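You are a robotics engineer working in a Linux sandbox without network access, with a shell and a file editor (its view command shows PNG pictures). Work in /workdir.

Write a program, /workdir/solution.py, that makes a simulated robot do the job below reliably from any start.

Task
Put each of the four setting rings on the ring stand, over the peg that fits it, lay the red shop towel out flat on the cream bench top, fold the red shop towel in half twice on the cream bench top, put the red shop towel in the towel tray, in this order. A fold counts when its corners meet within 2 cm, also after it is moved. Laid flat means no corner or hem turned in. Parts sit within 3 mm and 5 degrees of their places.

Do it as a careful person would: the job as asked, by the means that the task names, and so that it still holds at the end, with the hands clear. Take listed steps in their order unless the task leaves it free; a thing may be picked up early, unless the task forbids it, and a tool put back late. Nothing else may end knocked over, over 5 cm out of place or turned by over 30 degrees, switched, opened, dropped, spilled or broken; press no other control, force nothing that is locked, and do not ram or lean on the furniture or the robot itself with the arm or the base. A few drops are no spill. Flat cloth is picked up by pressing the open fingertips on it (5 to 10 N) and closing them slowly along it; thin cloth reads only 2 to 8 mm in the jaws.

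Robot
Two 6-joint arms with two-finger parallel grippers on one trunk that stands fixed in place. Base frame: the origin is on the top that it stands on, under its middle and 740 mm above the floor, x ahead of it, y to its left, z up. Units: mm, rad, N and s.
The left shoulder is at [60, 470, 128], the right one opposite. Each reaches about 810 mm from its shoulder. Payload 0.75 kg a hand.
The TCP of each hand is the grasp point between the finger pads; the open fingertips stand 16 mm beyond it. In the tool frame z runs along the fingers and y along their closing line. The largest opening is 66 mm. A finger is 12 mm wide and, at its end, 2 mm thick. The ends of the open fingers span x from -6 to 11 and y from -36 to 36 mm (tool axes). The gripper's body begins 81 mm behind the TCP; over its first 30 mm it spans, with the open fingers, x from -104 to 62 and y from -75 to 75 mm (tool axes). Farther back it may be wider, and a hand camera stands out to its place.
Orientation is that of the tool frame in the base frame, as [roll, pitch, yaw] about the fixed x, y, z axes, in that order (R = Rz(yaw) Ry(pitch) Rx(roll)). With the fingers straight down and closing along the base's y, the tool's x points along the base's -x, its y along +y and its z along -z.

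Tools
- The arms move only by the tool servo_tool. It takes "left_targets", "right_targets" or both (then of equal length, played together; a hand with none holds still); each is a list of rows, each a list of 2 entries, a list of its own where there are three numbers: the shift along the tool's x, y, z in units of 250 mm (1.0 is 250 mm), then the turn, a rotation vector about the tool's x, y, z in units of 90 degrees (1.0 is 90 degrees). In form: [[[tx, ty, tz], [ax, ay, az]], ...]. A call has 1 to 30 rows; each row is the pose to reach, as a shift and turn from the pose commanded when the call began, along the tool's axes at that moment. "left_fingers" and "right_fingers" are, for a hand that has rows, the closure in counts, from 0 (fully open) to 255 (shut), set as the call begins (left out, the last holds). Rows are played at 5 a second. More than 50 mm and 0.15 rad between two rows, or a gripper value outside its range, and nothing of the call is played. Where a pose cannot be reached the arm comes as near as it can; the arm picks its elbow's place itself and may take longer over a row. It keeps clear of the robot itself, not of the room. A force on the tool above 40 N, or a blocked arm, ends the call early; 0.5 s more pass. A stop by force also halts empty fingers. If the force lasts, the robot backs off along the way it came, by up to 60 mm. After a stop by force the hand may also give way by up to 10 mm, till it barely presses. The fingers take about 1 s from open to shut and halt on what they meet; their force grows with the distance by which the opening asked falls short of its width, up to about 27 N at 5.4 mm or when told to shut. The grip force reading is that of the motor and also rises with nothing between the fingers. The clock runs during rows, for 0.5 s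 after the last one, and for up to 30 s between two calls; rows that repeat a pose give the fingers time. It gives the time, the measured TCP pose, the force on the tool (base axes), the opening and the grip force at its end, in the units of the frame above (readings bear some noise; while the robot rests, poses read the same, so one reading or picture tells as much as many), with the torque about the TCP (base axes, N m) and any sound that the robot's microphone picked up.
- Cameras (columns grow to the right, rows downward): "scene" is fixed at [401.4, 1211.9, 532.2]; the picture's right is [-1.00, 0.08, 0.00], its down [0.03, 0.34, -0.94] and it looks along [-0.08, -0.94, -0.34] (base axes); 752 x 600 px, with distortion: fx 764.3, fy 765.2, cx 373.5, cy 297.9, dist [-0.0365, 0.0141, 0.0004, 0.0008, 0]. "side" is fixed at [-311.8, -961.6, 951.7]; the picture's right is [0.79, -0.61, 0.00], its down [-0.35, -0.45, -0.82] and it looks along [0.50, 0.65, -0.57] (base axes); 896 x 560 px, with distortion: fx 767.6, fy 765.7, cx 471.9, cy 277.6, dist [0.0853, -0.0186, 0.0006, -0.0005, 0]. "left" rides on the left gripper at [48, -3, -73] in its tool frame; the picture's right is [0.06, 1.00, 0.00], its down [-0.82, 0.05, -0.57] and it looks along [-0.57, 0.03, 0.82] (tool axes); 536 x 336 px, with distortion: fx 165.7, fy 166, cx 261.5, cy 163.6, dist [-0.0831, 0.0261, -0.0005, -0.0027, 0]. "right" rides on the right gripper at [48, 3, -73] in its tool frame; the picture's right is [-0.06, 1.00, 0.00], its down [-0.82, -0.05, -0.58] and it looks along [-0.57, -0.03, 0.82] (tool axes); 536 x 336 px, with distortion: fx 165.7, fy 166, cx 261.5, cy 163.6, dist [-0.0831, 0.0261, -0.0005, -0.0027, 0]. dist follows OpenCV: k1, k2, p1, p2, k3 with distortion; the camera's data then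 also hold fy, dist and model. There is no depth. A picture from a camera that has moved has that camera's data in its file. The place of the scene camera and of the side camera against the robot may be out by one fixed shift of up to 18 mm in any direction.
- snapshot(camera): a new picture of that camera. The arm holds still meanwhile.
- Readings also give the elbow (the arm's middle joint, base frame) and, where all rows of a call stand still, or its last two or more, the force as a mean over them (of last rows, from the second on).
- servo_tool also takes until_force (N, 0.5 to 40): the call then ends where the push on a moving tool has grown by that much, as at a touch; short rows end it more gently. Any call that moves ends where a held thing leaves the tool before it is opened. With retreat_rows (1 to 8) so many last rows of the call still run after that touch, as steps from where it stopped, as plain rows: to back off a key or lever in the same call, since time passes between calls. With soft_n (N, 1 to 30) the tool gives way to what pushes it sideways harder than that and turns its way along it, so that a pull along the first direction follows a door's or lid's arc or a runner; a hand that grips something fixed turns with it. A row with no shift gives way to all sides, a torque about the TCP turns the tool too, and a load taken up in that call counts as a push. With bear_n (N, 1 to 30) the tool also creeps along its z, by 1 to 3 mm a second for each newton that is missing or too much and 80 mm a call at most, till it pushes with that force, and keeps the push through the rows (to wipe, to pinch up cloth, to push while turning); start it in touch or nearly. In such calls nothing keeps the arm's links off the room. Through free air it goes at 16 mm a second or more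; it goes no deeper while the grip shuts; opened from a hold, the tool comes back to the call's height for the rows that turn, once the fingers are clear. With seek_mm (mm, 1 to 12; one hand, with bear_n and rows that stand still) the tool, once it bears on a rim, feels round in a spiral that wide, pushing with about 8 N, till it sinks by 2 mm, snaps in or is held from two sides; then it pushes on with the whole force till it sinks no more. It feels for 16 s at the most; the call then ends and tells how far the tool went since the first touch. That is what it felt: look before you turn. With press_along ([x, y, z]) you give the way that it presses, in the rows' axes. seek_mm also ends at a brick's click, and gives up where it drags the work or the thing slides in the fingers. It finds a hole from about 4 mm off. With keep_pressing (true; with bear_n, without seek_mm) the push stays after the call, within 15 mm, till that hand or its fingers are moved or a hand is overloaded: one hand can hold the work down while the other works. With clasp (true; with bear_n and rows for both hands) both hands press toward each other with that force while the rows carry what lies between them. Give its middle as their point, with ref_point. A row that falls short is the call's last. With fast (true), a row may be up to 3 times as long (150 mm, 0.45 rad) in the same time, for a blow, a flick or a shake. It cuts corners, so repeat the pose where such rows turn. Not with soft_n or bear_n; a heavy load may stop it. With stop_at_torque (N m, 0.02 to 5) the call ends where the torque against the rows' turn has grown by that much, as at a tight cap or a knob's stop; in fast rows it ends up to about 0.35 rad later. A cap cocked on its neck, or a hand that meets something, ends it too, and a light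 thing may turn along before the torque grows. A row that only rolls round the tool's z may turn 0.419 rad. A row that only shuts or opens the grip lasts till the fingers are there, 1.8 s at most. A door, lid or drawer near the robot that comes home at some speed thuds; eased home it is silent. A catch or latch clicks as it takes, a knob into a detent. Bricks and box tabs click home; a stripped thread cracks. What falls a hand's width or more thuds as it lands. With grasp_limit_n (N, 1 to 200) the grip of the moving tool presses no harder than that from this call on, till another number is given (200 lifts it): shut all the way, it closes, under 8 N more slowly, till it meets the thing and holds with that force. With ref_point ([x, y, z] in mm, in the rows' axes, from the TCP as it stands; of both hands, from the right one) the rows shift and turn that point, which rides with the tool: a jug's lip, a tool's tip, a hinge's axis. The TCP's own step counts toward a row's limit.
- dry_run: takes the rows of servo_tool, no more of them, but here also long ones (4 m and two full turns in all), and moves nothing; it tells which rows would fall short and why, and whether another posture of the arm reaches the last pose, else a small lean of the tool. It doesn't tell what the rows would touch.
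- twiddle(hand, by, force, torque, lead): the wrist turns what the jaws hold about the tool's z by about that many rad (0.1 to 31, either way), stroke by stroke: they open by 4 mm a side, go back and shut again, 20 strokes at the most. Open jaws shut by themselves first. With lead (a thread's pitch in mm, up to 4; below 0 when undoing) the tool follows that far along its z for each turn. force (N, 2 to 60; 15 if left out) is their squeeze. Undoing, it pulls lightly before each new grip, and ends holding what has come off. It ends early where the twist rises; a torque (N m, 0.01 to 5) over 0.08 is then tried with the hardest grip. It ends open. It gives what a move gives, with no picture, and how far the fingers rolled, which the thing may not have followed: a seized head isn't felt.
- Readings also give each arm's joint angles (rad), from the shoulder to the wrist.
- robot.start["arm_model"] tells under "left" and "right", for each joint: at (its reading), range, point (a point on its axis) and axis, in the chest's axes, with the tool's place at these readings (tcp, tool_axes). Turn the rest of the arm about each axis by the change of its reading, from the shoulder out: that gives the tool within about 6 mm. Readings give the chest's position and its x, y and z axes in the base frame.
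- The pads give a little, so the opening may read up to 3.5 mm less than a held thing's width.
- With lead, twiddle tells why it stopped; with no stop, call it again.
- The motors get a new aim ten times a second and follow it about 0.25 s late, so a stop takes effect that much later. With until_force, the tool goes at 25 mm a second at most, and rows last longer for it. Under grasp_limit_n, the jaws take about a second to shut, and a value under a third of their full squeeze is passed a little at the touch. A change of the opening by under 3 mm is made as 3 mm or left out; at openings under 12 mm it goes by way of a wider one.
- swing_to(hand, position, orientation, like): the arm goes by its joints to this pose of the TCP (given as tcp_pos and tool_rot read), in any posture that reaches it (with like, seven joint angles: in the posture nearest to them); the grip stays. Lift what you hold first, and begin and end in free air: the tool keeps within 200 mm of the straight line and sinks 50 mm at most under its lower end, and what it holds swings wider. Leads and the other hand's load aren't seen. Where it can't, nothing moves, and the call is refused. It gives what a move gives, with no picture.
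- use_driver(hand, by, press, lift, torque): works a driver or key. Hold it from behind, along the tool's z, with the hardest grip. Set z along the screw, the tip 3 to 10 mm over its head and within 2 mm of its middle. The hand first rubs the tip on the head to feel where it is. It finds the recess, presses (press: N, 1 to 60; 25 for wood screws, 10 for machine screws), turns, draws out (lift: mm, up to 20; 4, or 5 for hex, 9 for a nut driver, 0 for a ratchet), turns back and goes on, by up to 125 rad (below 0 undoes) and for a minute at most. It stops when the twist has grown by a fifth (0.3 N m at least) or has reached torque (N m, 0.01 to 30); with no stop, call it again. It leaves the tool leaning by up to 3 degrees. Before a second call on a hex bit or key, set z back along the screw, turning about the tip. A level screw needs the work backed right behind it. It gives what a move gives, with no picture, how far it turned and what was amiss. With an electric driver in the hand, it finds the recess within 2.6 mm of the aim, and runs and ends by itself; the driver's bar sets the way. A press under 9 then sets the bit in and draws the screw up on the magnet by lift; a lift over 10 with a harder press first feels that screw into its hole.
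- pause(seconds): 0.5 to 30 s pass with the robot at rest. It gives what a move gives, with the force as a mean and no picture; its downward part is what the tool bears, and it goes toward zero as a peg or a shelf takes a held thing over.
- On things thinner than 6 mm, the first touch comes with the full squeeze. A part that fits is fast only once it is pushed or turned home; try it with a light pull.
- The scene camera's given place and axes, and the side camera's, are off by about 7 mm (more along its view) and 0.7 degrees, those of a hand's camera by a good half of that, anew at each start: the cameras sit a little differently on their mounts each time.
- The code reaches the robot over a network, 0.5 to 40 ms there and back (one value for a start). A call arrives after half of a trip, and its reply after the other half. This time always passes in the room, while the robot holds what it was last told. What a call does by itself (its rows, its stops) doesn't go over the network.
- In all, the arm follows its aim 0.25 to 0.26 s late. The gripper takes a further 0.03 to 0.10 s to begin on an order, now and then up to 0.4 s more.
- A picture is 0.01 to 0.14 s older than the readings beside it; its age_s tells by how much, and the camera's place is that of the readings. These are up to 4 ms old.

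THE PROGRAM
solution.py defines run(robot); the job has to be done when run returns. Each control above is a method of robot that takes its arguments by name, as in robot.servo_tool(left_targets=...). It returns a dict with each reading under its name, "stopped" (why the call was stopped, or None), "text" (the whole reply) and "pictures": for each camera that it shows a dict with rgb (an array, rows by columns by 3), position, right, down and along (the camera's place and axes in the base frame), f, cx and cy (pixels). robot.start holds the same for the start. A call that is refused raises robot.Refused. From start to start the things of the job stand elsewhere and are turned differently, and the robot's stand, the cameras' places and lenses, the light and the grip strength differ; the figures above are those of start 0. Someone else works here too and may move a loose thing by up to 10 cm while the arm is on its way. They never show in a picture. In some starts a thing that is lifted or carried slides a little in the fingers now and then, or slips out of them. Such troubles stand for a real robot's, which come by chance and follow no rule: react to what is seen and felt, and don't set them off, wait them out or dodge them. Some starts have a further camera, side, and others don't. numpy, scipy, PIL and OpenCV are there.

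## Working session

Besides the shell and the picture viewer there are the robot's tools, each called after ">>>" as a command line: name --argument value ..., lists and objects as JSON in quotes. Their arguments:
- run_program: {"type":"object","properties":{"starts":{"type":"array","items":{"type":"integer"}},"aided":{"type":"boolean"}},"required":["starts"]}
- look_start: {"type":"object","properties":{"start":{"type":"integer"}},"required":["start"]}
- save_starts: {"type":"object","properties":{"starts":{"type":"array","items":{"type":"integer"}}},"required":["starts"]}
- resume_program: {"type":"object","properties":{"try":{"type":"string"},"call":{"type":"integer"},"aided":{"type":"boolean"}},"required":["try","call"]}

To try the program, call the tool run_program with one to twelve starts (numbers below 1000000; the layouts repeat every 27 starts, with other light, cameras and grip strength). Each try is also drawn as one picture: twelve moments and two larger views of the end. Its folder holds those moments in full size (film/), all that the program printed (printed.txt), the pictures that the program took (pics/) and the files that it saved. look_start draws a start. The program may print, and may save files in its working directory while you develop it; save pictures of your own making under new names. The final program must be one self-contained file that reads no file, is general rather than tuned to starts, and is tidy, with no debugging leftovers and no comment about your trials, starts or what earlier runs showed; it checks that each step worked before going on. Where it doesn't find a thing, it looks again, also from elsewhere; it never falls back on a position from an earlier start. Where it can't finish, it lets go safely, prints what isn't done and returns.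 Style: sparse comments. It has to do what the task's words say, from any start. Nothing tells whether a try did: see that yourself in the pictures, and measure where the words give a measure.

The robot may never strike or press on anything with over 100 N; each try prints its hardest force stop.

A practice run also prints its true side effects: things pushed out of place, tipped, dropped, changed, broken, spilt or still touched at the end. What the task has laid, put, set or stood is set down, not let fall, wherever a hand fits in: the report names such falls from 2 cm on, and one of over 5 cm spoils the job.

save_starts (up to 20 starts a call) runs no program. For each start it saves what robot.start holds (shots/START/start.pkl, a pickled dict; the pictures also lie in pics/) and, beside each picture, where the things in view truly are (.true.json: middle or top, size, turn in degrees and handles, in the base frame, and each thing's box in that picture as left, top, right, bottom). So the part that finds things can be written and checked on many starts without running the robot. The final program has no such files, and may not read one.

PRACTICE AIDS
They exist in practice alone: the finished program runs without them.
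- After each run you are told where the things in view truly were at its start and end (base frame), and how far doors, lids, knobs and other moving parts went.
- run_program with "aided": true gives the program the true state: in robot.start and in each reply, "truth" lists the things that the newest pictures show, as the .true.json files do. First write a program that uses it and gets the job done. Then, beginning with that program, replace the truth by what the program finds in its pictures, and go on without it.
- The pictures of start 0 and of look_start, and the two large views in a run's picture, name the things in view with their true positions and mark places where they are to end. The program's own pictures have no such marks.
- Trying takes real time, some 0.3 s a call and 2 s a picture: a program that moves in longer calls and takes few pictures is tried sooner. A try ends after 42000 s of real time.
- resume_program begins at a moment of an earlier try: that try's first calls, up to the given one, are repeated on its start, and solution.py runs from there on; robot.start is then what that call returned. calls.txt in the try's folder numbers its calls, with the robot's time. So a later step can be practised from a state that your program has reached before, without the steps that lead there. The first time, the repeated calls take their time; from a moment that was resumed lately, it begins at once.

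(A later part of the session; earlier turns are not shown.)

```bash
cd /workdir && wc -l src/*.py && cat src/f_towel.py
```

```text
  537 src/a_core.py
  116 src/b_calib.py
  317 src/c_scene.py
  344 src/d_rings.py
  155 src/e_shape.py
  532 src/f_towel.py
   45 src/g_job.py
 2046 total
# ---------------------------------------------------------------- the towel

AHEAD, LEFT = np.eye(2)
SIGN = {"left": 1.0, "right": -1.0}
OTHER = {"left": "right", "right": "left"}
FACING = {h: -SIGN[h] * np.pi / 2 for h in HANDS}
EAR = 48.0
FAR = 520.0
ROUNDS = 20


class Towel:
    """Spreads the towel by its corners, then folds it by lifting each fold line and laying it down."""

    def __init__(self, rig, world):
        self.rig, self.world, self.arms = rig, world, rig.arms
        self.held, self.folds, self.stowed = set(), None, False

    @property
    def place(self):
        """The middle of the working area, beside the tray."""
        return np.array([280.0, max(35.0, self.world.tray[1] + 321.5)])

    @property
    def tray_hand(self):
        return min(HANDS, key=lambda h: self.arms[h].span(self.world.tray))

    # ---- looking

    def look(self, centre, hands=HANDS, back=215.0, height=225.0, z=2.0, within=np.inf):
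        """The outline from beside and above; again from elsewhere if the fingers hide some of it."""
        views, x = [], centre[0]
        for _ in range(3):
            goals = {}
            for h in hands:
                point = np.array([np.clip(x, 150, 480), np.clip(centre[1] + SIGN[h] * back, -600, 600)])
                heading = FACING[h] if SIGN[h] * point[1] < 330 else self.arms[h].outward(centre)
                goals[h] = reaching(self.arms[h], at(point, height), attitude(heading, -0.45))
            self.rig.travel(goals, floor=CLEAR, widths={h: OPEN for h in hands})
            views += [self.rig.look(h) for h in hands]
            shape = Shape(views, self.world, z)
            hidden = shape.hidden[shape.hidden[:, 0] < within, 0]
            if len(hidden) < 3:
                break
            x += 0.6 * (hidden[np.abs(hidden - x).argmax()] - x)
        return shape

    def look_closely(self, shape):
        """The outline again, with each corner seen from right above."""
        views = list(shape.views)
        for x in (-1, 1):
            spots = {h: shape.extreme(unit([x, SIGN[h]])) + [8 * x, 30 * SIGN[h]] for h in HANDS}
            self.rig.travel({h: reaching(self.arms[h], at(p, 125), attitude(FACING[h], -0.3))
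                             for h, p in spots.items()}, floor=CLEAR)
            views += [self.rig.look(h) for h in HANDS]
        shape = Shape(views, self.world)  #DBG
        dbg_blunt(shape)  #DBG
        return shape  #DBG
        return Shape(views, self.world)

    def search(self):
        self.park(HANDS)
        try:
            return Shape(survey(self.rig), self.world, 10.0)
        except Lost:
            return Shape(survey(self.rig, rise=-40), self.world, 10.0)

    def find(self, centre, **view):
        """Look where the towel should be, or else everywhere."""
        try:
            shape = self.look(centre, **view)
            return shape if len(shape.hidden) < 40 else self.search()
        except Lost:
            return self.search()

    def park(self, hands):
        self.rig.travel({h: self.arms[h].rest for h in hands}, floor=CLEAR, rest=0)

    # ---- taking hold and letting go

    def room(self, T, width):
        return self.world.gap(carry(T, hand_points(width)), ["towel"]).min()

    def can_pinch(self, hand, T, width, other=None):
        return (self.arms[hand].reaches(T, 588) and self.room(T, width) > 7
                and (other is None or hand_gap(T, other) > 15))

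    def single_pinch(self, hand, point, heading, width, turns=(0.0,)):
        """The most upright pose at that point with both fingertips level, and its cost."""
        arm, other = self.arms[hand], self.arms[OTHER[hand]].true if self.held else None
        options = [(2 * abs(lean) + abs(turn) + 0.15 * abs(wrap(heading + turn + flip - arm.outward(point))),
                    heading + turn + flip, lean)
                   for turn in turns for flip in (0, np.pi) for lean in (0, 0.12, -0.12, 0.25, -0.25, 0.4, 0.55, 0.7)]
        for cost, turned, lean in sorted(options):
            T = tip_pose(at(point, 0), attitude(turned, lean))
            if self.can_pinch(hand, T, width, other):
                return cost, T
        return np.inf, None

    def pair_pinch(self, a, b, width, first=None):
        """Poses for both hands at two points, closing across the line between them; `first` stands upright at a."""
        options = []
        for points in [{h: a, OTHER[h]: b} for h in HANDS if first in (None, h)]:
            line = unit(points["right"] - points["left"])
            if line[1] > 0.45:
                continue
            choices = {}
            for h in HANDS:
                poses = [((5 if h == first else 1) * (abs(lean) + 3 * lean ** 2) + 0.2 * flip / np.pi,
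                          tip_pose(at(points[h], 0), attitude(bearing(SIGN[h] * line) + flip, lean)))
                         for flip in (0, np.pi) for lean in (0, 0.1, -0.1, 0.2, -0.2, 0.3, -0.3, 0.4, -0.4, 0.5, 0.6)]
                choices[h] = [(cost + 0.01 * max(self.arms[h].stretch(T) - 570, 0), T)
                              for cost, T in poses if self.can_pinch(h, T, width)]
            options += [(c + d, A, B) for c, A in choices["left"] for d, B in choices["right"]]
        for _, A, B in sorted(options, key=lambda option: option[0]):
            if hand_gap(A, B) > 18:
                return {"left": A, "right": B}
        return None

    def aside(self, hand, T):
        """The same attitude, higher and on that arm's own side."""
        return self.rig.raised(self.arms[hand], shifted(T, at(SIGN[hand] * 90 * LEFT, 0)), 110)

    def bear(self, widths, force, rows, slides=None):
        """Push down while the fingers go to these widths and the hands slide that far."""
        down = unit(np.sum([-self.arms[h].true[2, :3] for h in widths], 0))
        paths = {h: [arm.joints(shifted(arm.tool(arm.command), at((k + 1) / rows * slides[h], 0) if slides else 0))
                     for k in range(rows)] for h, arm in self.arms.items() if h in widths}
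        self.rig.send(paths, widths, bear_n=force, press_along=down.tolist())

    def gather(self, poses, width, force, high=3.0, least=1.5):
        """Press the open fingertips on the cloth and shut them along it."""
        rig, opening = self.rig, {h: width for h in poses}
        above = {h: rig.raised(self.arms[h], T, T[2, 3] + high + 40) for h, T in poses.items()}
        if len(poses) == 2:
            rig.travel({h: self.aside(h, T) for h, T in poses.items()}, floor=110, widths=opening, rest=0)
            rig.move({h: [rig.raised(self.arms[h], T, 75), T] for h, T in above.items()}, rest=0)
        else:
            rig.travel(above, floor=CLEAR, widths=opening, rest=0)
        self.held |= set(poses)
        # a soft arm creeps outward as it presses
        rig.move({h: shifted(T, at(-1.5 * way(self.arms[h].outward(T[:3, 3])), high + 1)) for h, T in poses.items()},
                 step=6, rest=2)
        dbg_pinch('hover', rig, poses)  #DBG
        self.bear(opening, force, 8)
        dbg_pinch('pressed', rig, poses)  #DBG
        self.bear({h: 0 for h in poses}, force, 6)
        dbg_pinch('shut', rig, poses)  #DBG
        if min(self.arms[h].width for h in poses) < least:
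            self.bear(opening, force, 4)
            self.withdraw(poses)
            raise Missed("the fingers didn't catch the towel")
        for h in poses:
            rig.get_in_step(h, shifted(poses[h], 14 * UP))

    def withdraw(self, hands):
        self.held -= set(hands)
        rig, goals = self.rig, {}
        for h in hands:
            T = self.arms[h].true
            clear = shifted(T, 45 * unit(UP - T[:3, 2]))
            goals[h] = [rig.raised(self.arms[h], T, clear[2, 3]) if not self.arms[h].reaches(clear) else clear]
        rig.move(goals, step=10, rest=0)
        if len(goals) == 2:
            rig.move({h: self.aside(h, g[0]) for h, g in goals.items()}, rest=0)

    def release(self, hands, width=24.0):
        self.rig.grip({h: width for h in hands}, rows=4)
        self.withdraw(hands)

    def lowest(self, hand, xy, R):
        """How far down the fingertips can go there."""
        return next((z for z in (14.0, 35.0) if self.room(reaching(self.arms[hand], at(xy, z), R), 40) > 12), 58.0)

    def last_held(self, shape):
        return np.mean([self.arms[h].true[:2, 3] for h in self.held], 0) if self.held else shape.centre

    def let_go(self):
        """After trouble: lower what is still held and open both hands."""
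        hands, goals = sorted(self.held), {}
        for h in hands:
            arm, point = self.arms[h], tip_of(self.arms[h].true)
            R = attitude(bearing(-arm.true[:2, 0]))
            goals[h] = reaching(arm, at(point, min(point[2], self.lowest(h, point, R))), R)
        for step in (lambda: self.rig.move(goals, step=20), lambda: self.release(hands, 40)) if hands else ():
            try:
                step()
            except Trouble as trouble:
                dbg('TROUBLE in let_go', trouble)  #DBG
                self.rig.pause()
        self.held = set()

    def sweep(self, origins, attitudes, direction, path, step=20.0):
        """Carry the hands in step through distances along a direction and heights."""
        path = list(path)
        self.rig.move({h: [reaching(self.arms[h], at(p + s * direction, z), attitudes[h]) for s, z in path]
                       for h, p in origins.items()}, step=step)

    def abreast(self, x, apart):
        return {h: np.array([x, self.place[1] + SIGN[h] * apart / 2]) for h in HANDS}

    def lift_route(self, hand, goals, height, R, turn=0.0):
        """Up and over to the goals, the hands keeping their distance; this one turns so far and ends in attitude R."""
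        arm = self.arms[hand]
        first = np.mean([tip_of(self.arms[h].true)[:2] for h in goals], 0)
        last, start = np.mean(list(goals.values()), 0), tip_of(arm.true)
        spoke, unturned = start[:2] - first, pose(0, rot_z(-turn) @ R)
        swing = wrap(bearing(goals[hand] - last) - bearing(spoke))
        return [reaching(arm, at(first + t * (last - first) + rot_z(t * swing)[:2, :2] @ spoke, max(start[2], z * height)),
                         rot_z(t * turn) @ blend(arm.true, unturned, t)[:3, :3])
                for t, z in ((0.02, 0.25), (0.15, 0.55), (0.3, 0.75), (0.45, 0.87), (0.6, 0.94), (0.8, 0.98), (1, 1))]

    def hoist(self, origins, direction, path, turn):
        """Lift to the start of a path, turning the hands as nearly by `turn` as the rest of it allows."""
        starts = {h: p + path[0][0] * direction for h, p in origins.items()}
        choices = {h: [] for h in starts}
        for h, off, lean in itertools.product(starts, np.arange(-21, 22) * 0.3, (0.0, 0.3, 0.55)):
            arm = self.arms[h]
            if abs(turn + off) > 4.8:
                continue
            R = attitude(bearing(-arm.true[:2, 0]) + turn + off, lean, FACING[h])
            route = self.lift_route(h, starts, path[0][1], R, turn + off)
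            route += [reaching(arm, at(origins[h] + s * direction, max(z, 58)), R) for s, z in path[1:]]
            if arm.can_follow([arm.true] + route[1:]) and min(self.room(T, 10) for T in route[1:]) > 8:
                twist = abs(off) if len(starts) == 2 else abs(wrap(off)) + 0.05 * abs(turn + off)
                choices[h].append((twist + lean, R, route))
        for choice in sorted(itertools.product(*choices.values()), key=lambda c: sum(hand[0] for hand in c))[:400]:
            costs, attitudes, routes = zip(*choice)
            if len(routes) == 1 or min(map(hand_gap, *routes)) > 12:
                dbg('  hoist', turn, np.array(costs))  #DBG
                self.rig.move({h: route[:1 - len(path)] for h, route in zip(starts, routes)}, step=25)
                return dict(zip(starts, attitudes))
        raise Trouble("no room to lift the towel")

    def between(self):
        return tip_of(self.arms["left"].true) - tip_of(self.arms["right"].true)

    def hoist_abreast(self, x, direction, path):
        """Lift with both hands, the line between them along y; gives their attitudes and their distance."""
        apart, turn = norm(self.between()), wrap(np.pi / 2 - bearing(self.between()))
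        return self.hoist(self.abreast(x, apart), direction, path, turn), apart

    def fling(self, ends, attitudes, direction, path, low=None):
        """Land the towel with a swing, as a hem that comes straight down tucks under; then draw it out."""
        self.rig.pause(1.0)
        self.rig.follow({h: [self.arms[h].joints(reaching(self.arms[h], at(p + s * direction, z), attitudes[h]))
                             for s, z in path[1:]] for h, p in ends.items()}, fast=True)
        dbg('  flung', len(path), [tip_of(self.arms[h].true).round() for h in ends], STATE['t'] - STATE['t0'])  #DBG
        dbg_snap('flung')  #DBG
        low = low or max(self.lowest(h, ends[h], attitudes[h]) for h in ends)
        self.sweep(ends, attitudes, direction, [(-20, max(low, 36)), (0, low)], 25)

    def stretch(self):
        """Draw the hands apart until the towel is taut between them."""
        for _ in range(8):
            before = norm(self.between())
            if before > 300:
                break
            self.rig.move({h: shifted(arm.true, at(12 * SIGN[h] * LEFT, 0)) for h, arm in self.arms.items()}, step=6)
            dbg('  stretch', '-', before, norm(self.between()), [a.force for a in self.arms.values()])  #DBG
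            if norm(self.between()) - before < 14:
                break
        return norm(self.between()) - 6

    def smooth_off(self, width, direction):
        """Open on the bench, which flattens the pinch, and draw the slack out from behind it."""
        opening = {h: width + 2 for h in HANDS}
        self.bear({h: 0 for h in HANDS}, 5, 5)
        self.bear(opening, 5, 5)
        self.bear(opening, 4, 6, {h: 26 * direction + 5 * SIGN[h] * LEFT for h in HANDS})
        self.withdraw(HANDS)

    # ---- spreading

    def tip_grips(self, hand, shape, tip, attempt, toward=None):
        """Ways to pinch the hem beside a tip; after two misses, with one finger on the bench."""
        for turn, (extra, ear) in itertools.product((1, -1), enumerate((EAR, EAR + 22, EAR + 52))):
            width = 44 + 10 * (attempt % 2)
            depth, spot, out = shape.beside(tip, turn, ear + width / 2 - 22, width)
            if attempt < 2:
                cost, T = self.single_pinch(hand, spot, bearing(out), width, (0.0, 0.25, -0.25))
            else:
                cost, T = self.single_pinch(hand, spot + 6 * out, bearing(across(out)), width, (0.0, 0.4, -0.4))
            cost += 1.5 * extra + 0.2 * max(9 - depth, 0) + (0 if toward is None else 0.015 * norm(spot - toward))
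            if T is not None:
                yield cost, hand, T, width, out

    def take(self, grips):
        """Pinch in the best of these ways; gives the hand and the way out of the cloth there."""
        grips = list(grips)
        if not grips:
            raise Trouble("the towel is out of reach")
        _, hand, T, width, out = min(grips, key=lambda grip: grip[0])
        if not self.held:
            self.park([OTHER[hand]])
        self.gather({hand: T}, width, 8, high=6)
        return hand, out

    def take_outermost(self, shape, attempt):
        tips = [shape.extreme(direction) for direction in compass(12)]
        return self.take((cost - 0.04 * norm(tip - shape.centre), *grip)
                         for tip in tips for h in HANDS for cost, *grip in self.tip_grips(h, shape, tip, attempt))

    def trail(self, hand, out):
        """Let the towel hang from one hand and draw it out along the bench, so that a corner comes last."""
        end = {hand: self.abreast(FAR, 90.0)[hand]}
        attitudes = self.hoist(end, AHEAD, swing(380) + [(0, 0)], -bearing(out))
        dbg_snap('hang1')  #DBG
        self.fling(end, attitudes, AHEAD, swing(380))

    def unfurl(self, shape, attempt):
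        """Hang the towel by two opposite corners and lay it down again, its hems trailing."""
        holder, out = self.take_outermost(shape, attempt)
        self.trail(holder, out)
        free = OTHER[holder]
        for attempt in range(4):
            shape = self.look(self.place + [60, 0], [free], 190, within=FAR - 130)
            try:
                self.take(self.tip_grips(free, shape, shape.extreme(-AHEAD), attempt, self.arms[holder].true[:2, 3]))
                break
            except Missed:
                if attempt == 3:
                    raise
        attitudes, _ = self.hoist_abreast(470.0, AHEAD, swing(230) + [(0, 0)])
        apart = self.stretch()
        dbg_snap('hang2')  #DBG
        self.fling(self.abreast(470.0, apart), attitudes, AHEAD, swing(230))
        self.release(HANDS, 40)

    def hem_grips(self, shape, suspect, width, inset, ear):
        """Poses near both ends of what looks most like a hem, and its way out."""
        def merit(hem):
            return min(hem.length, SIDE) - 3 * hem.bow - 40 * max(hem.out @ suspect, 0) + 20 * abs(hem.out[0])

        for hem in sorted(shape.straights(), key=merit, reverse=True):
            spots = np.array([hem.point(s, inset) for s in np.linspace(ear, hem.length - ear, 80)])
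            spots = spots[shape.depth(spots - width / 2 * hem.out) > 12]
            poses = self.pair_pinch(spots[0], spots[-1], width) if len(spots) > 50 else None
            dbg('  hem', hem.start, 'length', hem.length, 'bow', hem.bow, 'out', hem.out, merit(hem), poses is not None)  #DBG
            if poses is not None:
                return poses, hem.out
        return None, None

    def lay_by_hem(self, poses, out, width, inset):
        """Lift the towel by one hem and draw it out with that hem first; gives the way it went."""
        self.gather(poses, width, 8)
        direction = AHEAD * np.sign(across(out) @ self.between()[:2])
        end, path = 512.0 if direction[0] > 0 else 155.0, swing(SIDE - inset - 15)
        attitudes, apart = self.hoist_abreast(end, direction, path + [(0, 0)])
        dbg_snap('hang3')  #DBG
        self.fling(self.abreast(end, apart), attitudes, direction, path, 9)
        self.smooth_off(width, direction)
        return direction

    def brush(self, corner, out):
        """Stroke outward just above a corner, which lays it down if it stands up."""
        hand = "left" if out[1] > 0 else "right"
        T = self.single_pinch(hand, corner + 30 * out, bearing(across(out)), 0, (0.0, 0.4, -0.4, 0.8, -0.8))[1]
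        if T is not None:
            first, last = shifted(T, at(-80 * out, 6)), shifted(T, 6 * UP)
            self.park([OTHER[hand]])
            self.rig.travel({hand: shifted(first, 40 * UP)}, floor=CLEAR, widths={hand: 0}, rest=0)
            self.rig.move({hand: first}, step=7)  #DBG
            dbg_pinch('brush0', self.rig, {hand: T})  #DBG
            self.rig.move({hand: [first, last]}, step=7)
            dbg_pinch('brush1', self.rig, {hand: T})  #DBG
            self.withdraw([hand])

    def tidy_corners(self, shape):
        shape = self.look_closely(shape)
        blunt = shape.corners[shape.blunt() > SHARP]
        for corner in blunt:
            dbg('OP brush%d' % norm(corners()[:, :2] - corner).argmin())  #DBG
            self.brush(corner, unit(corner - shape.centre))
        return self.look_closely(self.look(shape.centre)) if len(blunt) else shape

    def spread(self, shape):
        """Gives the towel's outline once it lies flat."""
        suspect, centre, misses, stalls, best = np.zeros(2), shape.centre, 0, 0, 0.0
        for attempt in range(ROUNDS):
            dbg('spread', attempt, 'area', shape.area, shape.measure())  #DBG
            if shape.area > 0.94 and abs(shape.side(AHEAD).out[1]) < 0.35:
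                shape = self.tidy_corners(shape)
                if shape.blunt().max() > SHARP:
                    suspect = 2 * unit(shape.corners[shape.blunt().argmax()] - shape.centre)
                elif shape.is_folded(0):
                    return shape
            stalls, best = (0, shape.area) if shape.area > best + 0.04 else (stalls + 1, best)
            width = 38 + 6 * min(misses, 2)
            inset = width / 2 + 4
            poses, out = None, None
            if shape.area > 0.45 and stalls < (4 if shape.area > 0.85 else 1):
                poses, out = self.hem_grips(shape, suspect, width, inset, 20 + 7 * (misses % 3))
            try:
                if np.mean(self.over_tray(shape.inside) > 0) > 0.2:
                    self.fetch(shape)
                    centre, best = self.place + [140, 0], 0.0
                elif poses is not None:
                    dbg('  lay', 'plain', out)  #DBG
                    suspect = self.lay_by_hem(poses, out, width, inset)
                    centre = self.place + [60 + 75 * suspect[0], 0]
                else:
                    self.unfurl(shape, misses)
                    suspect, centre, best = AHEAD, self.place + [100, 0], 0.0
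                misses = 0
            except Trouble as trouble:
                dbg('TROUBLE', trouble)  #DBG
                misses += isinstance(trouble, Missed)
                stalls -= isinstance(trouble, Missed) and misses < 3
                centre = self.last_held(shape)
                self.let_go()
            dbg_keep(self, 'spread')  #DBG
            shape = self.inspect(centre, 0)
        raise Trouble("the towel doesn't lie flat")

    # ---- folding

    def pinch_fold(self, ends, width, force, high, least, first=None):
        poses = self.pair_pinch(*ends, width, first)
        if poses is None:
            raise Trouble("the fold line is out of reach")
        self.gather(poses, width, force, high, least)
        return poses

    def first_fold(self, shape, misses):
        ends = [shape.side(d * LEFT).middle(16) + AHEAD for d in (1, -1)]
        self.pinch_fold(ends, 44 + 4 * misses, 8 + misses, 3, 1.0)
        attitudes, apart = self.hoist_abreast(105.0, AHEAD, [(0, 170)] + drape(250, 12))
        dbg_snap('hang4')  #DBG
        self.sweep(self.abreast(105.0, apart), attitudes, AHEAD, drape(250, 12))
        self.release(HANDS)
        return self.place + 10 * AHEAD

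    def second_fold(self, shape, misses):
        hand, edge, crease = self.tray_hand, shape.side(-AHEAD), shape.side(AHEAD)
        direction = unit(edge.point(edge.length - 25, 0) - edge.point(25, 0))
        inward, near = across(direction), edge.middle(18) - 3 * direction
        ends = near, near + inward * ((crease.middle(12) - near) @ inward)
        poses = self.pinch_fold(ends, 50 + 4 * misses, 10 + misses, 4, 1.5, hand)
        attitudes = {h: T[:3, :3] for h, T in poses.items()}
        # fingers that point along the trailing cloth keep its loose layers from shifting
        attitudes[hand] = rot(0.7 * at(inward, 0)) @ attitudes[hand]
        shift = (self.place[1] - near[1]) * LEFT
        starts = {h: tip_of(T)[:2] + shift - 205 * direction for h, T in poses.items()}
        self.rig.move({h: self.lift_route(h, starts, 170, attitudes[h]) for h in HANDS}, step=25)
        dbg_snap('hang5', 'side')  #DBG
        self.sweep(starts, attitudes, direction, drape(205, 16))
        self.release(HANDS)
        return shape.centre + shift - 70 * direction

    # ---- the tray

    def check_tray(self):
        rig, world, hand = self.rig, self.world, self.tray_hand
        rig.make_room(hand)
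        rig.travel({hand: look_pose(self.arms[hand], at(world.tray, 0), 230)}, floor=CLEAR, widths={hand: OPEN})
        place, agree, share = fit_outline([rig.look(hand)], tray_outline, world.tray, (5, 5, 0.1), (14, 7, 3))
        dbg('tray', place - world.tray, agree, share)  #DBG
        if agree > 15 and share > 0.4:
            world.tray = place
        elif "tray" in look_around(rig, world):
            raise Lost("can't find the towel tray")

    def over_tray(self, xy):
        """How far inside the tray's rim."""
        return -box_gap(at(xy, 0), self.world.tray, TRAY_HALF, 1e3)

    def stow(self, shape, misses):
        """Take the folded towel by its last crease and draw it over the rim into the tray."""
        self.check_tray()
        hand, tray, crease, width = self.tray_hand, self.world.tray, shape.side(-LEFT), 28 + 3 * misses
        T = self.single_pinch(hand, crease.middle(3 + misses), bearing(crease.along), width)[1]
        if T is None:
            raise Trouble("the folded towel is out of reach")
        # a narrow bite with the outer finger on the bench doesn't pull the top layer back
        first = tip_of(T)[:2]
        self.gather({hand: tip_pose(at(first, 0), rot(0.25 * at(crease.along, 0)) @ T[:3, :3])}, width, 7, 6)
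        dbg_snap('pinched')  #DBG
        direction = max(way(tray[2] + np.arange(4) * np.pi / 2), key=lambda d: d @ crease.out)
        R = rot_z(bearing(direction) - bearing(crease.out)) @ attitude(bearing(-T[:2, 0]))
        rim = tray[:2] - (TRAY_HALF[0] + 25) * direction
        self.rig.move({hand: [reaching(self.arms[hand], at(first + t * (rim - first), z), blend(T, pose(0, R), t)[:3, :3])
                              for t, z in ((0.2, 45), (0.6, 68), (1, 75))]}, step=14)
        self.sweep({hand: tray[:2]}, {hand: R}, direction, [(-20, 75), (30, 50), (76, 20)], 14)
        self.release([hand])
        return tray[:2]

    def fetch(self, shape):
        """Take the towel off the tray again."""
        hand, inside = self.tray_hand, self.over_tray(shape.inside)
        best = np.minimum(shape.depth(shape.inside[::9]), np.abs(inside[::9]) - 20).argmax()
        spot = shape.inside[::9][best]
        heading = self.arms[hand].outward(spot)
        self.park([OTHER[hand]])
        self.gather({hand: reaching(self.arms[hand], at(spot, 4), attitude(heading))}, 50, 9, 14)
        self.trail(hand, AHEAD)
        self.release([hand], 40)

    # ---- step by step

    def inspect(self, centre, folds):
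        if self.over_tray(centre) > -30:
            self.park([OTHER[self.tray_hand]])
            return self.find(centre, hands=[self.tray_hand], back=15, z=9)
        return self.find(centre, back=195, height=170, z=5) if folds >= 2 else self.find(centre)

    def finish(self):
        """After each step the outline tells whether to go on, to try again or to begin anew."""
        shape, misses = self.search(), 0
        for _ in range(20):
            if self.folds is None:
                shape, self.folds, misses = self.spread(shape), 0, 0
                dbg_stage(self, 'flat', shape)  #DBG
            try:
                centre = (self.first_fold, self.second_fold, self.stow)[self.folds](shape, misses)
                aim, misses = self.folds + 1, misses + 1
            except Trouble as trouble:
                dbg('TROUBLE', trouble)  #DBG
                centre = self.last_held(shape)
                aim, misses = self.folds, misses + 1
                self.let_go()
            shape = self.inspect(centre, aim)
            dbg_stage(self, 'step%d' % aim, shape)  #DBG
            inside = self.over_tray(shape.rim)
            if self.folds == 2 and shape.is_folded(2) and inside.min() > 0:
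                self.stowed = True
                return
            if self.folds < 2 and aim > self.folds and shape.is_folded(aim):
                self.folds, misses = aim, 0
            elif misses > 3 or inside.max() > 0 or not shape.is_folded(self.folds):
                self.folds = None
        raise Trouble("the towel doesn't stay neatly folded")
```

```bash
cd /workdir && cat src/e_shape.py src/g_job.py
```

```text
# ---------------------------------------------------------------- the towel's outline

SIDE = 308.0
WHOLE, HALF = (294, 326), (138, 172)
SHARP = 7.0


class Shape:
    """The towel as seen from above, with the four-cornered figure that fits it best."""

    def __init__(self, views, world, z=2.0):
        grid = Grid(world.low, world.high, 1.5)
        points, total, weights = grid.points(z), 0.0, 1e-12
        for view in views:
            tone = view.sample(view.unhidden(0.5), points, np.nan)
            weight = np.isfinite(tone[..., 0]) * (view.eye[2] / norm(points - view.eye)) ** 10 / view.eye[2] ** 2
            total, weights = total + np.nan_to_num(tone) * weight[..., None], weights + weight
        mask = largest(grow(grow(is_red(total / weights[..., None]), 2), -2))
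        if mask.sum() * grid.cell ** 2 < 4000:
            raise Lost("can't see the towel")
        rim = max(cv2.findContours(mask.astype(np.uint8), cv2.RETR_EXTERNAL, cv2.CHAIN_APPROX_NONE)[0], key=len)
        self.rim = grid.place(rim[:, 0, ::-1])
        self.views, self.grid, self.mask = views, grid, grid.polygon(self.rim)
        self.hidden = self.rim[grid.value(grow(weights < 1e-11, 3), self.rim) > 0.5]
        self.inside = grid.xy[self.mask]
        self.centre, self.area = self.inside.mean(0), len(self.inside) * (grid.cell / SIDE) ** 2
        turn = rectangle_of(grid, self.mask)[0][2]
        self.corners = np.array([self.extreme(way(turn + (k + 0.5) * np.pi / 2)) for k in range(4)])
        self.sides = [Side(self.rim, self.corners[k - 1], self.corners[k]) for k in range(4)]
        dbg_shape(self, total / weights[..., None])  #DBG

    def extreme(self, direction):
        reach = self.rim @ direction
        return self.rim[reach > reach.max() - 1.2].mean(0) + 2 * direction

    def side(self, direction):
        return max(self.sides, key=lambda side: side.out @ direction)

    def straights(self):
        """Fairly straight stretches of the outline that are no longer than a hem."""
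        bends = np.vstack([cv2.approxPolyDP(self.rim.astype(np.float32), 5, True)[:, 0], self.corners])
        sides = [Side(self.rim, a, b) for a, b in itertools.permutations(bends, 2) if 205 < norm(a - b) < SIDE + 20]
        return [side for side in sides if side.bow < 22 and np.ptp(side.s[np.abs(side.t) < 22]) < SIDE + 30]

    def depth(self, xy):
        inner = cv2.distanceTransform(self.mask.astype(np.uint8), cv2.DIST_L2, 5) * self.grid.cell
        return self.grid.value(inner, xy)

    def beside(self, tip, turn, ear, width):
        """A spot just inside the outline, `ear` from a tip going one way round, and the way out there."""
        rim = np.roll(self.rim, -norm(self.rim - tip).argmin(), 0)[::turn]
        first, last = [np.argmax(norm(rim - tip) > ear + d * width / 2) for d in (-1, 1)]
        ends, out = rim[[first, last]], across(unit(rim[last] - rim[first]))
        spots = [(self.depth(ends - inset * d).min(), ends.mean(0) - inset * d, d)
                 for d in (out, -out) for inset in (6, 10, 14)]
        return max(spots, key=lambda spot: spot[0])

    def box(self):
        """Where the lines of the four sides meet."""
        lines = [side.line() for side in self.sides]
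        return np.array([np.linalg.lstsq([a[:2], b[:2]], [a[2], b[2]], rcond=None)[0]
                         for a, b in zip(lines, lines[1:] + lines[:1])])

    def measure(self):
        """The lengths of the sides, the most that a corner lacks and the most that a side strays."""
        box = self.box()
        lacks = max(norm(self.rim - corner).min() for corner in box)
        strays = max(Side(self.rim, box[k - 1], box[k]).bow for k in range(4))
        return norm(box - np.roll(box, 1, 0)), lacks, strays

    def blunt(self, depth=28.0):
        """About how much is missing from the tip of each corner."""
        depths = [(corner - self.inside) @ unit(corner - self.centre) for corner in self.corners]
        return np.array([np.sqrt(np.sum(d < d.min() + depth)) * self.grid.cell - depth for d in depths])

    def is_folded(self, folds):
        """Whether this is the neat outline of the towel folded so many times."""
        lengths, lacks, strays = self.measure()
        low, high = np.transpose([HALF] * 2 * folds + [WHOLE] * (4 - 2 * folds))
        return np.all((np.sort(lengths) > low) & (np.sort(lengths) < high)) and max(lacks, strays) < (13, 16, 16)[folds]


class Side:
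    """A stretch of the outline between two corners, counterclockwise."""

    def __init__(self, rim, start, end):
        self.start, self.length, self.along = start, norm(end - start), unit(end - start)
        self.out = -across(self.along)
        self.s, self.t = (rim - start) @ self.along, (rim - start) @ self.out
        self.bow = max(abs(self.offset(s)) for s in np.linspace(0.04, 0.96, 24) * self.length)

    def offset(self, s):
        near = np.abs(self.s - s) < 2
        return self.t[near].max() if near.any() else -SIDE

    def line(self):
        """Outward normal and offset of the line along the middle of this stretch."""
        s = np.linspace(0.15, 0.85, 20) * self.length
        slope, offset = np.polyfit(s, [self.offset(k) for k in s], 1)
        normal = unit(self.out - slope * self.along)
        return np.r_[normal, normal @ (self.start + offset * self.out)]

    def point(self, s, inset):
        t = np.median([self.offset(s + d) for d in (-14, -7, 0, 7, 14)])
        return self.start + s * self.along + (t - inset) * self.out

    def middle(self, inset):
        """Halfway between the neighbouring sides."""
        s = self.s[(self.t < -10) & (self.t > -45)]
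        ends = [part for part in (s[s < self.length / 4], s[s > self.length * 3 / 4]) if len(part)]
        return self.point(np.mean([np.median(e) for e in ends]) if len(ends) == 2 else self.length / 2, inset)


# middle and half size of the parts of a hand, in its tool frame
HAND_BOXES = np.array([[0, 0, -7, 9, 40, 23], [0, 0, -55, 20, 60, 26], [0, 0, -96, 35, 75, 15],
                       [-62, 0, -115, 63, 25, 35], [32, 0, -90, 32, 20, 25], [0, 0, -185, 42, 42, 75]], float)
HAND_CLOUD = np.vstack([box[:3] + box[3:] * list(itertools.product((-1, 0, 1), repeat=3)) for box in HAND_BOXES])


def hand_gap(A, B):
    """Room between two hands."""
    clouds = np.vstack([carry(invert(A) @ B, HAND_CLOUD), carry(invert(B) @ A, HAND_CLOUD)])
    return solid_gap(np.abs(clouds[:, None] - HAND_BOXES[:, :3]) - HAND_BOXES[:, 3:]).min()


def tip_pose(point, R):
    return pose(np.asarray(point, float) - TIP * R[:, 2], R)


def tip_of(T):
    return carry(T, [0, 0, TIP])


def reaching(arm, point, R):
    """The fingertips at a point, leaning out from the shoulder as far as reach demands."""
    axis = at(across(way(arm.outward(point))), 0)
    for lean in np.arange(0, 1.5, 0.02):
        T = tip_pose(point, rot(-lean * axis) @ R)
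        if arm.stretch(T) < 580:
            break
    return T


def drape(travel, low):
    """Distances and heights that bring half the towel's length down while its lower end is kept dragging."""
    return [(0, 152), (0.25 * travel, 125), (0.58 * travel, 70), (0.83 * travel, 38), (travel, low)]


def swing(length):
    """Distances and heights, one a row, that swing so long a cloth out behind and bring it down aslant."""
    top = length + 45
    out = [(s, top) for s in (-55, -120, -220, -320)[int(length < 300):]]
    return out + [(-215, top - 0.28 * length), (-190, top - 0.28 * length - min(125, 0.5 * length))]




# ---------------------------------------------------------------- the job

def get_bearings(rig, world):
    for rise in (0, -40, 30):
        views = survey(rig, rise)
        if calibrate(rig.arms, views):
            missing = world.read(views)
            dbg('missing', missing)  #DBG
            if not {"bench", "tray", "stand"} & set(missing):
                return
    raise Trouble("can't make out the bench, the ring stand and the towel tray")


def left_undone(world, towel):
    steps = [("the %s ring on its peg" % name, i in world.seated) for i, name in enumerate(RINGS)]
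    steps += [("the towel laid flat", towel.folds is not None), ("the towel folded twice", towel.folds == 2),
              ("the towel in the tray", towel.stowed)]
    return [step for step, done in steps if not done]


def run(robot):
    robot = dbg_begin(robot)  #DBG
    rig = Rig(robot)
    world = World(rig.arms)
    rings, towel = Rings(rig, world), Towel(rig, world)

    def work():
        get_bearings(rig, world)
        rings.seat_all()
        dbg_keep(towel, 'rings', rings)  #DBG
        rings.move_aside(at(towel.place - [10, 0], 0), np.array([280, 235]))
        dbg_keep(towel, 'aside', rings)  #DBG
        towel.finish()

    for step in (work, rings.free_hand, towel.let_go, rings.put_back, lambda: towel.park(HANDS)):
        try:
            step()
        except Trouble as trouble:
            dbg('FAILED', trouble)  #DBG
            print("Stopped:", trouble)
    undone = left_undone(world, towel)
    dbg_end(world, rings, undone)  #DBG
    print("Not done: " + ", ".join(undone) if undone else "Done.")
```

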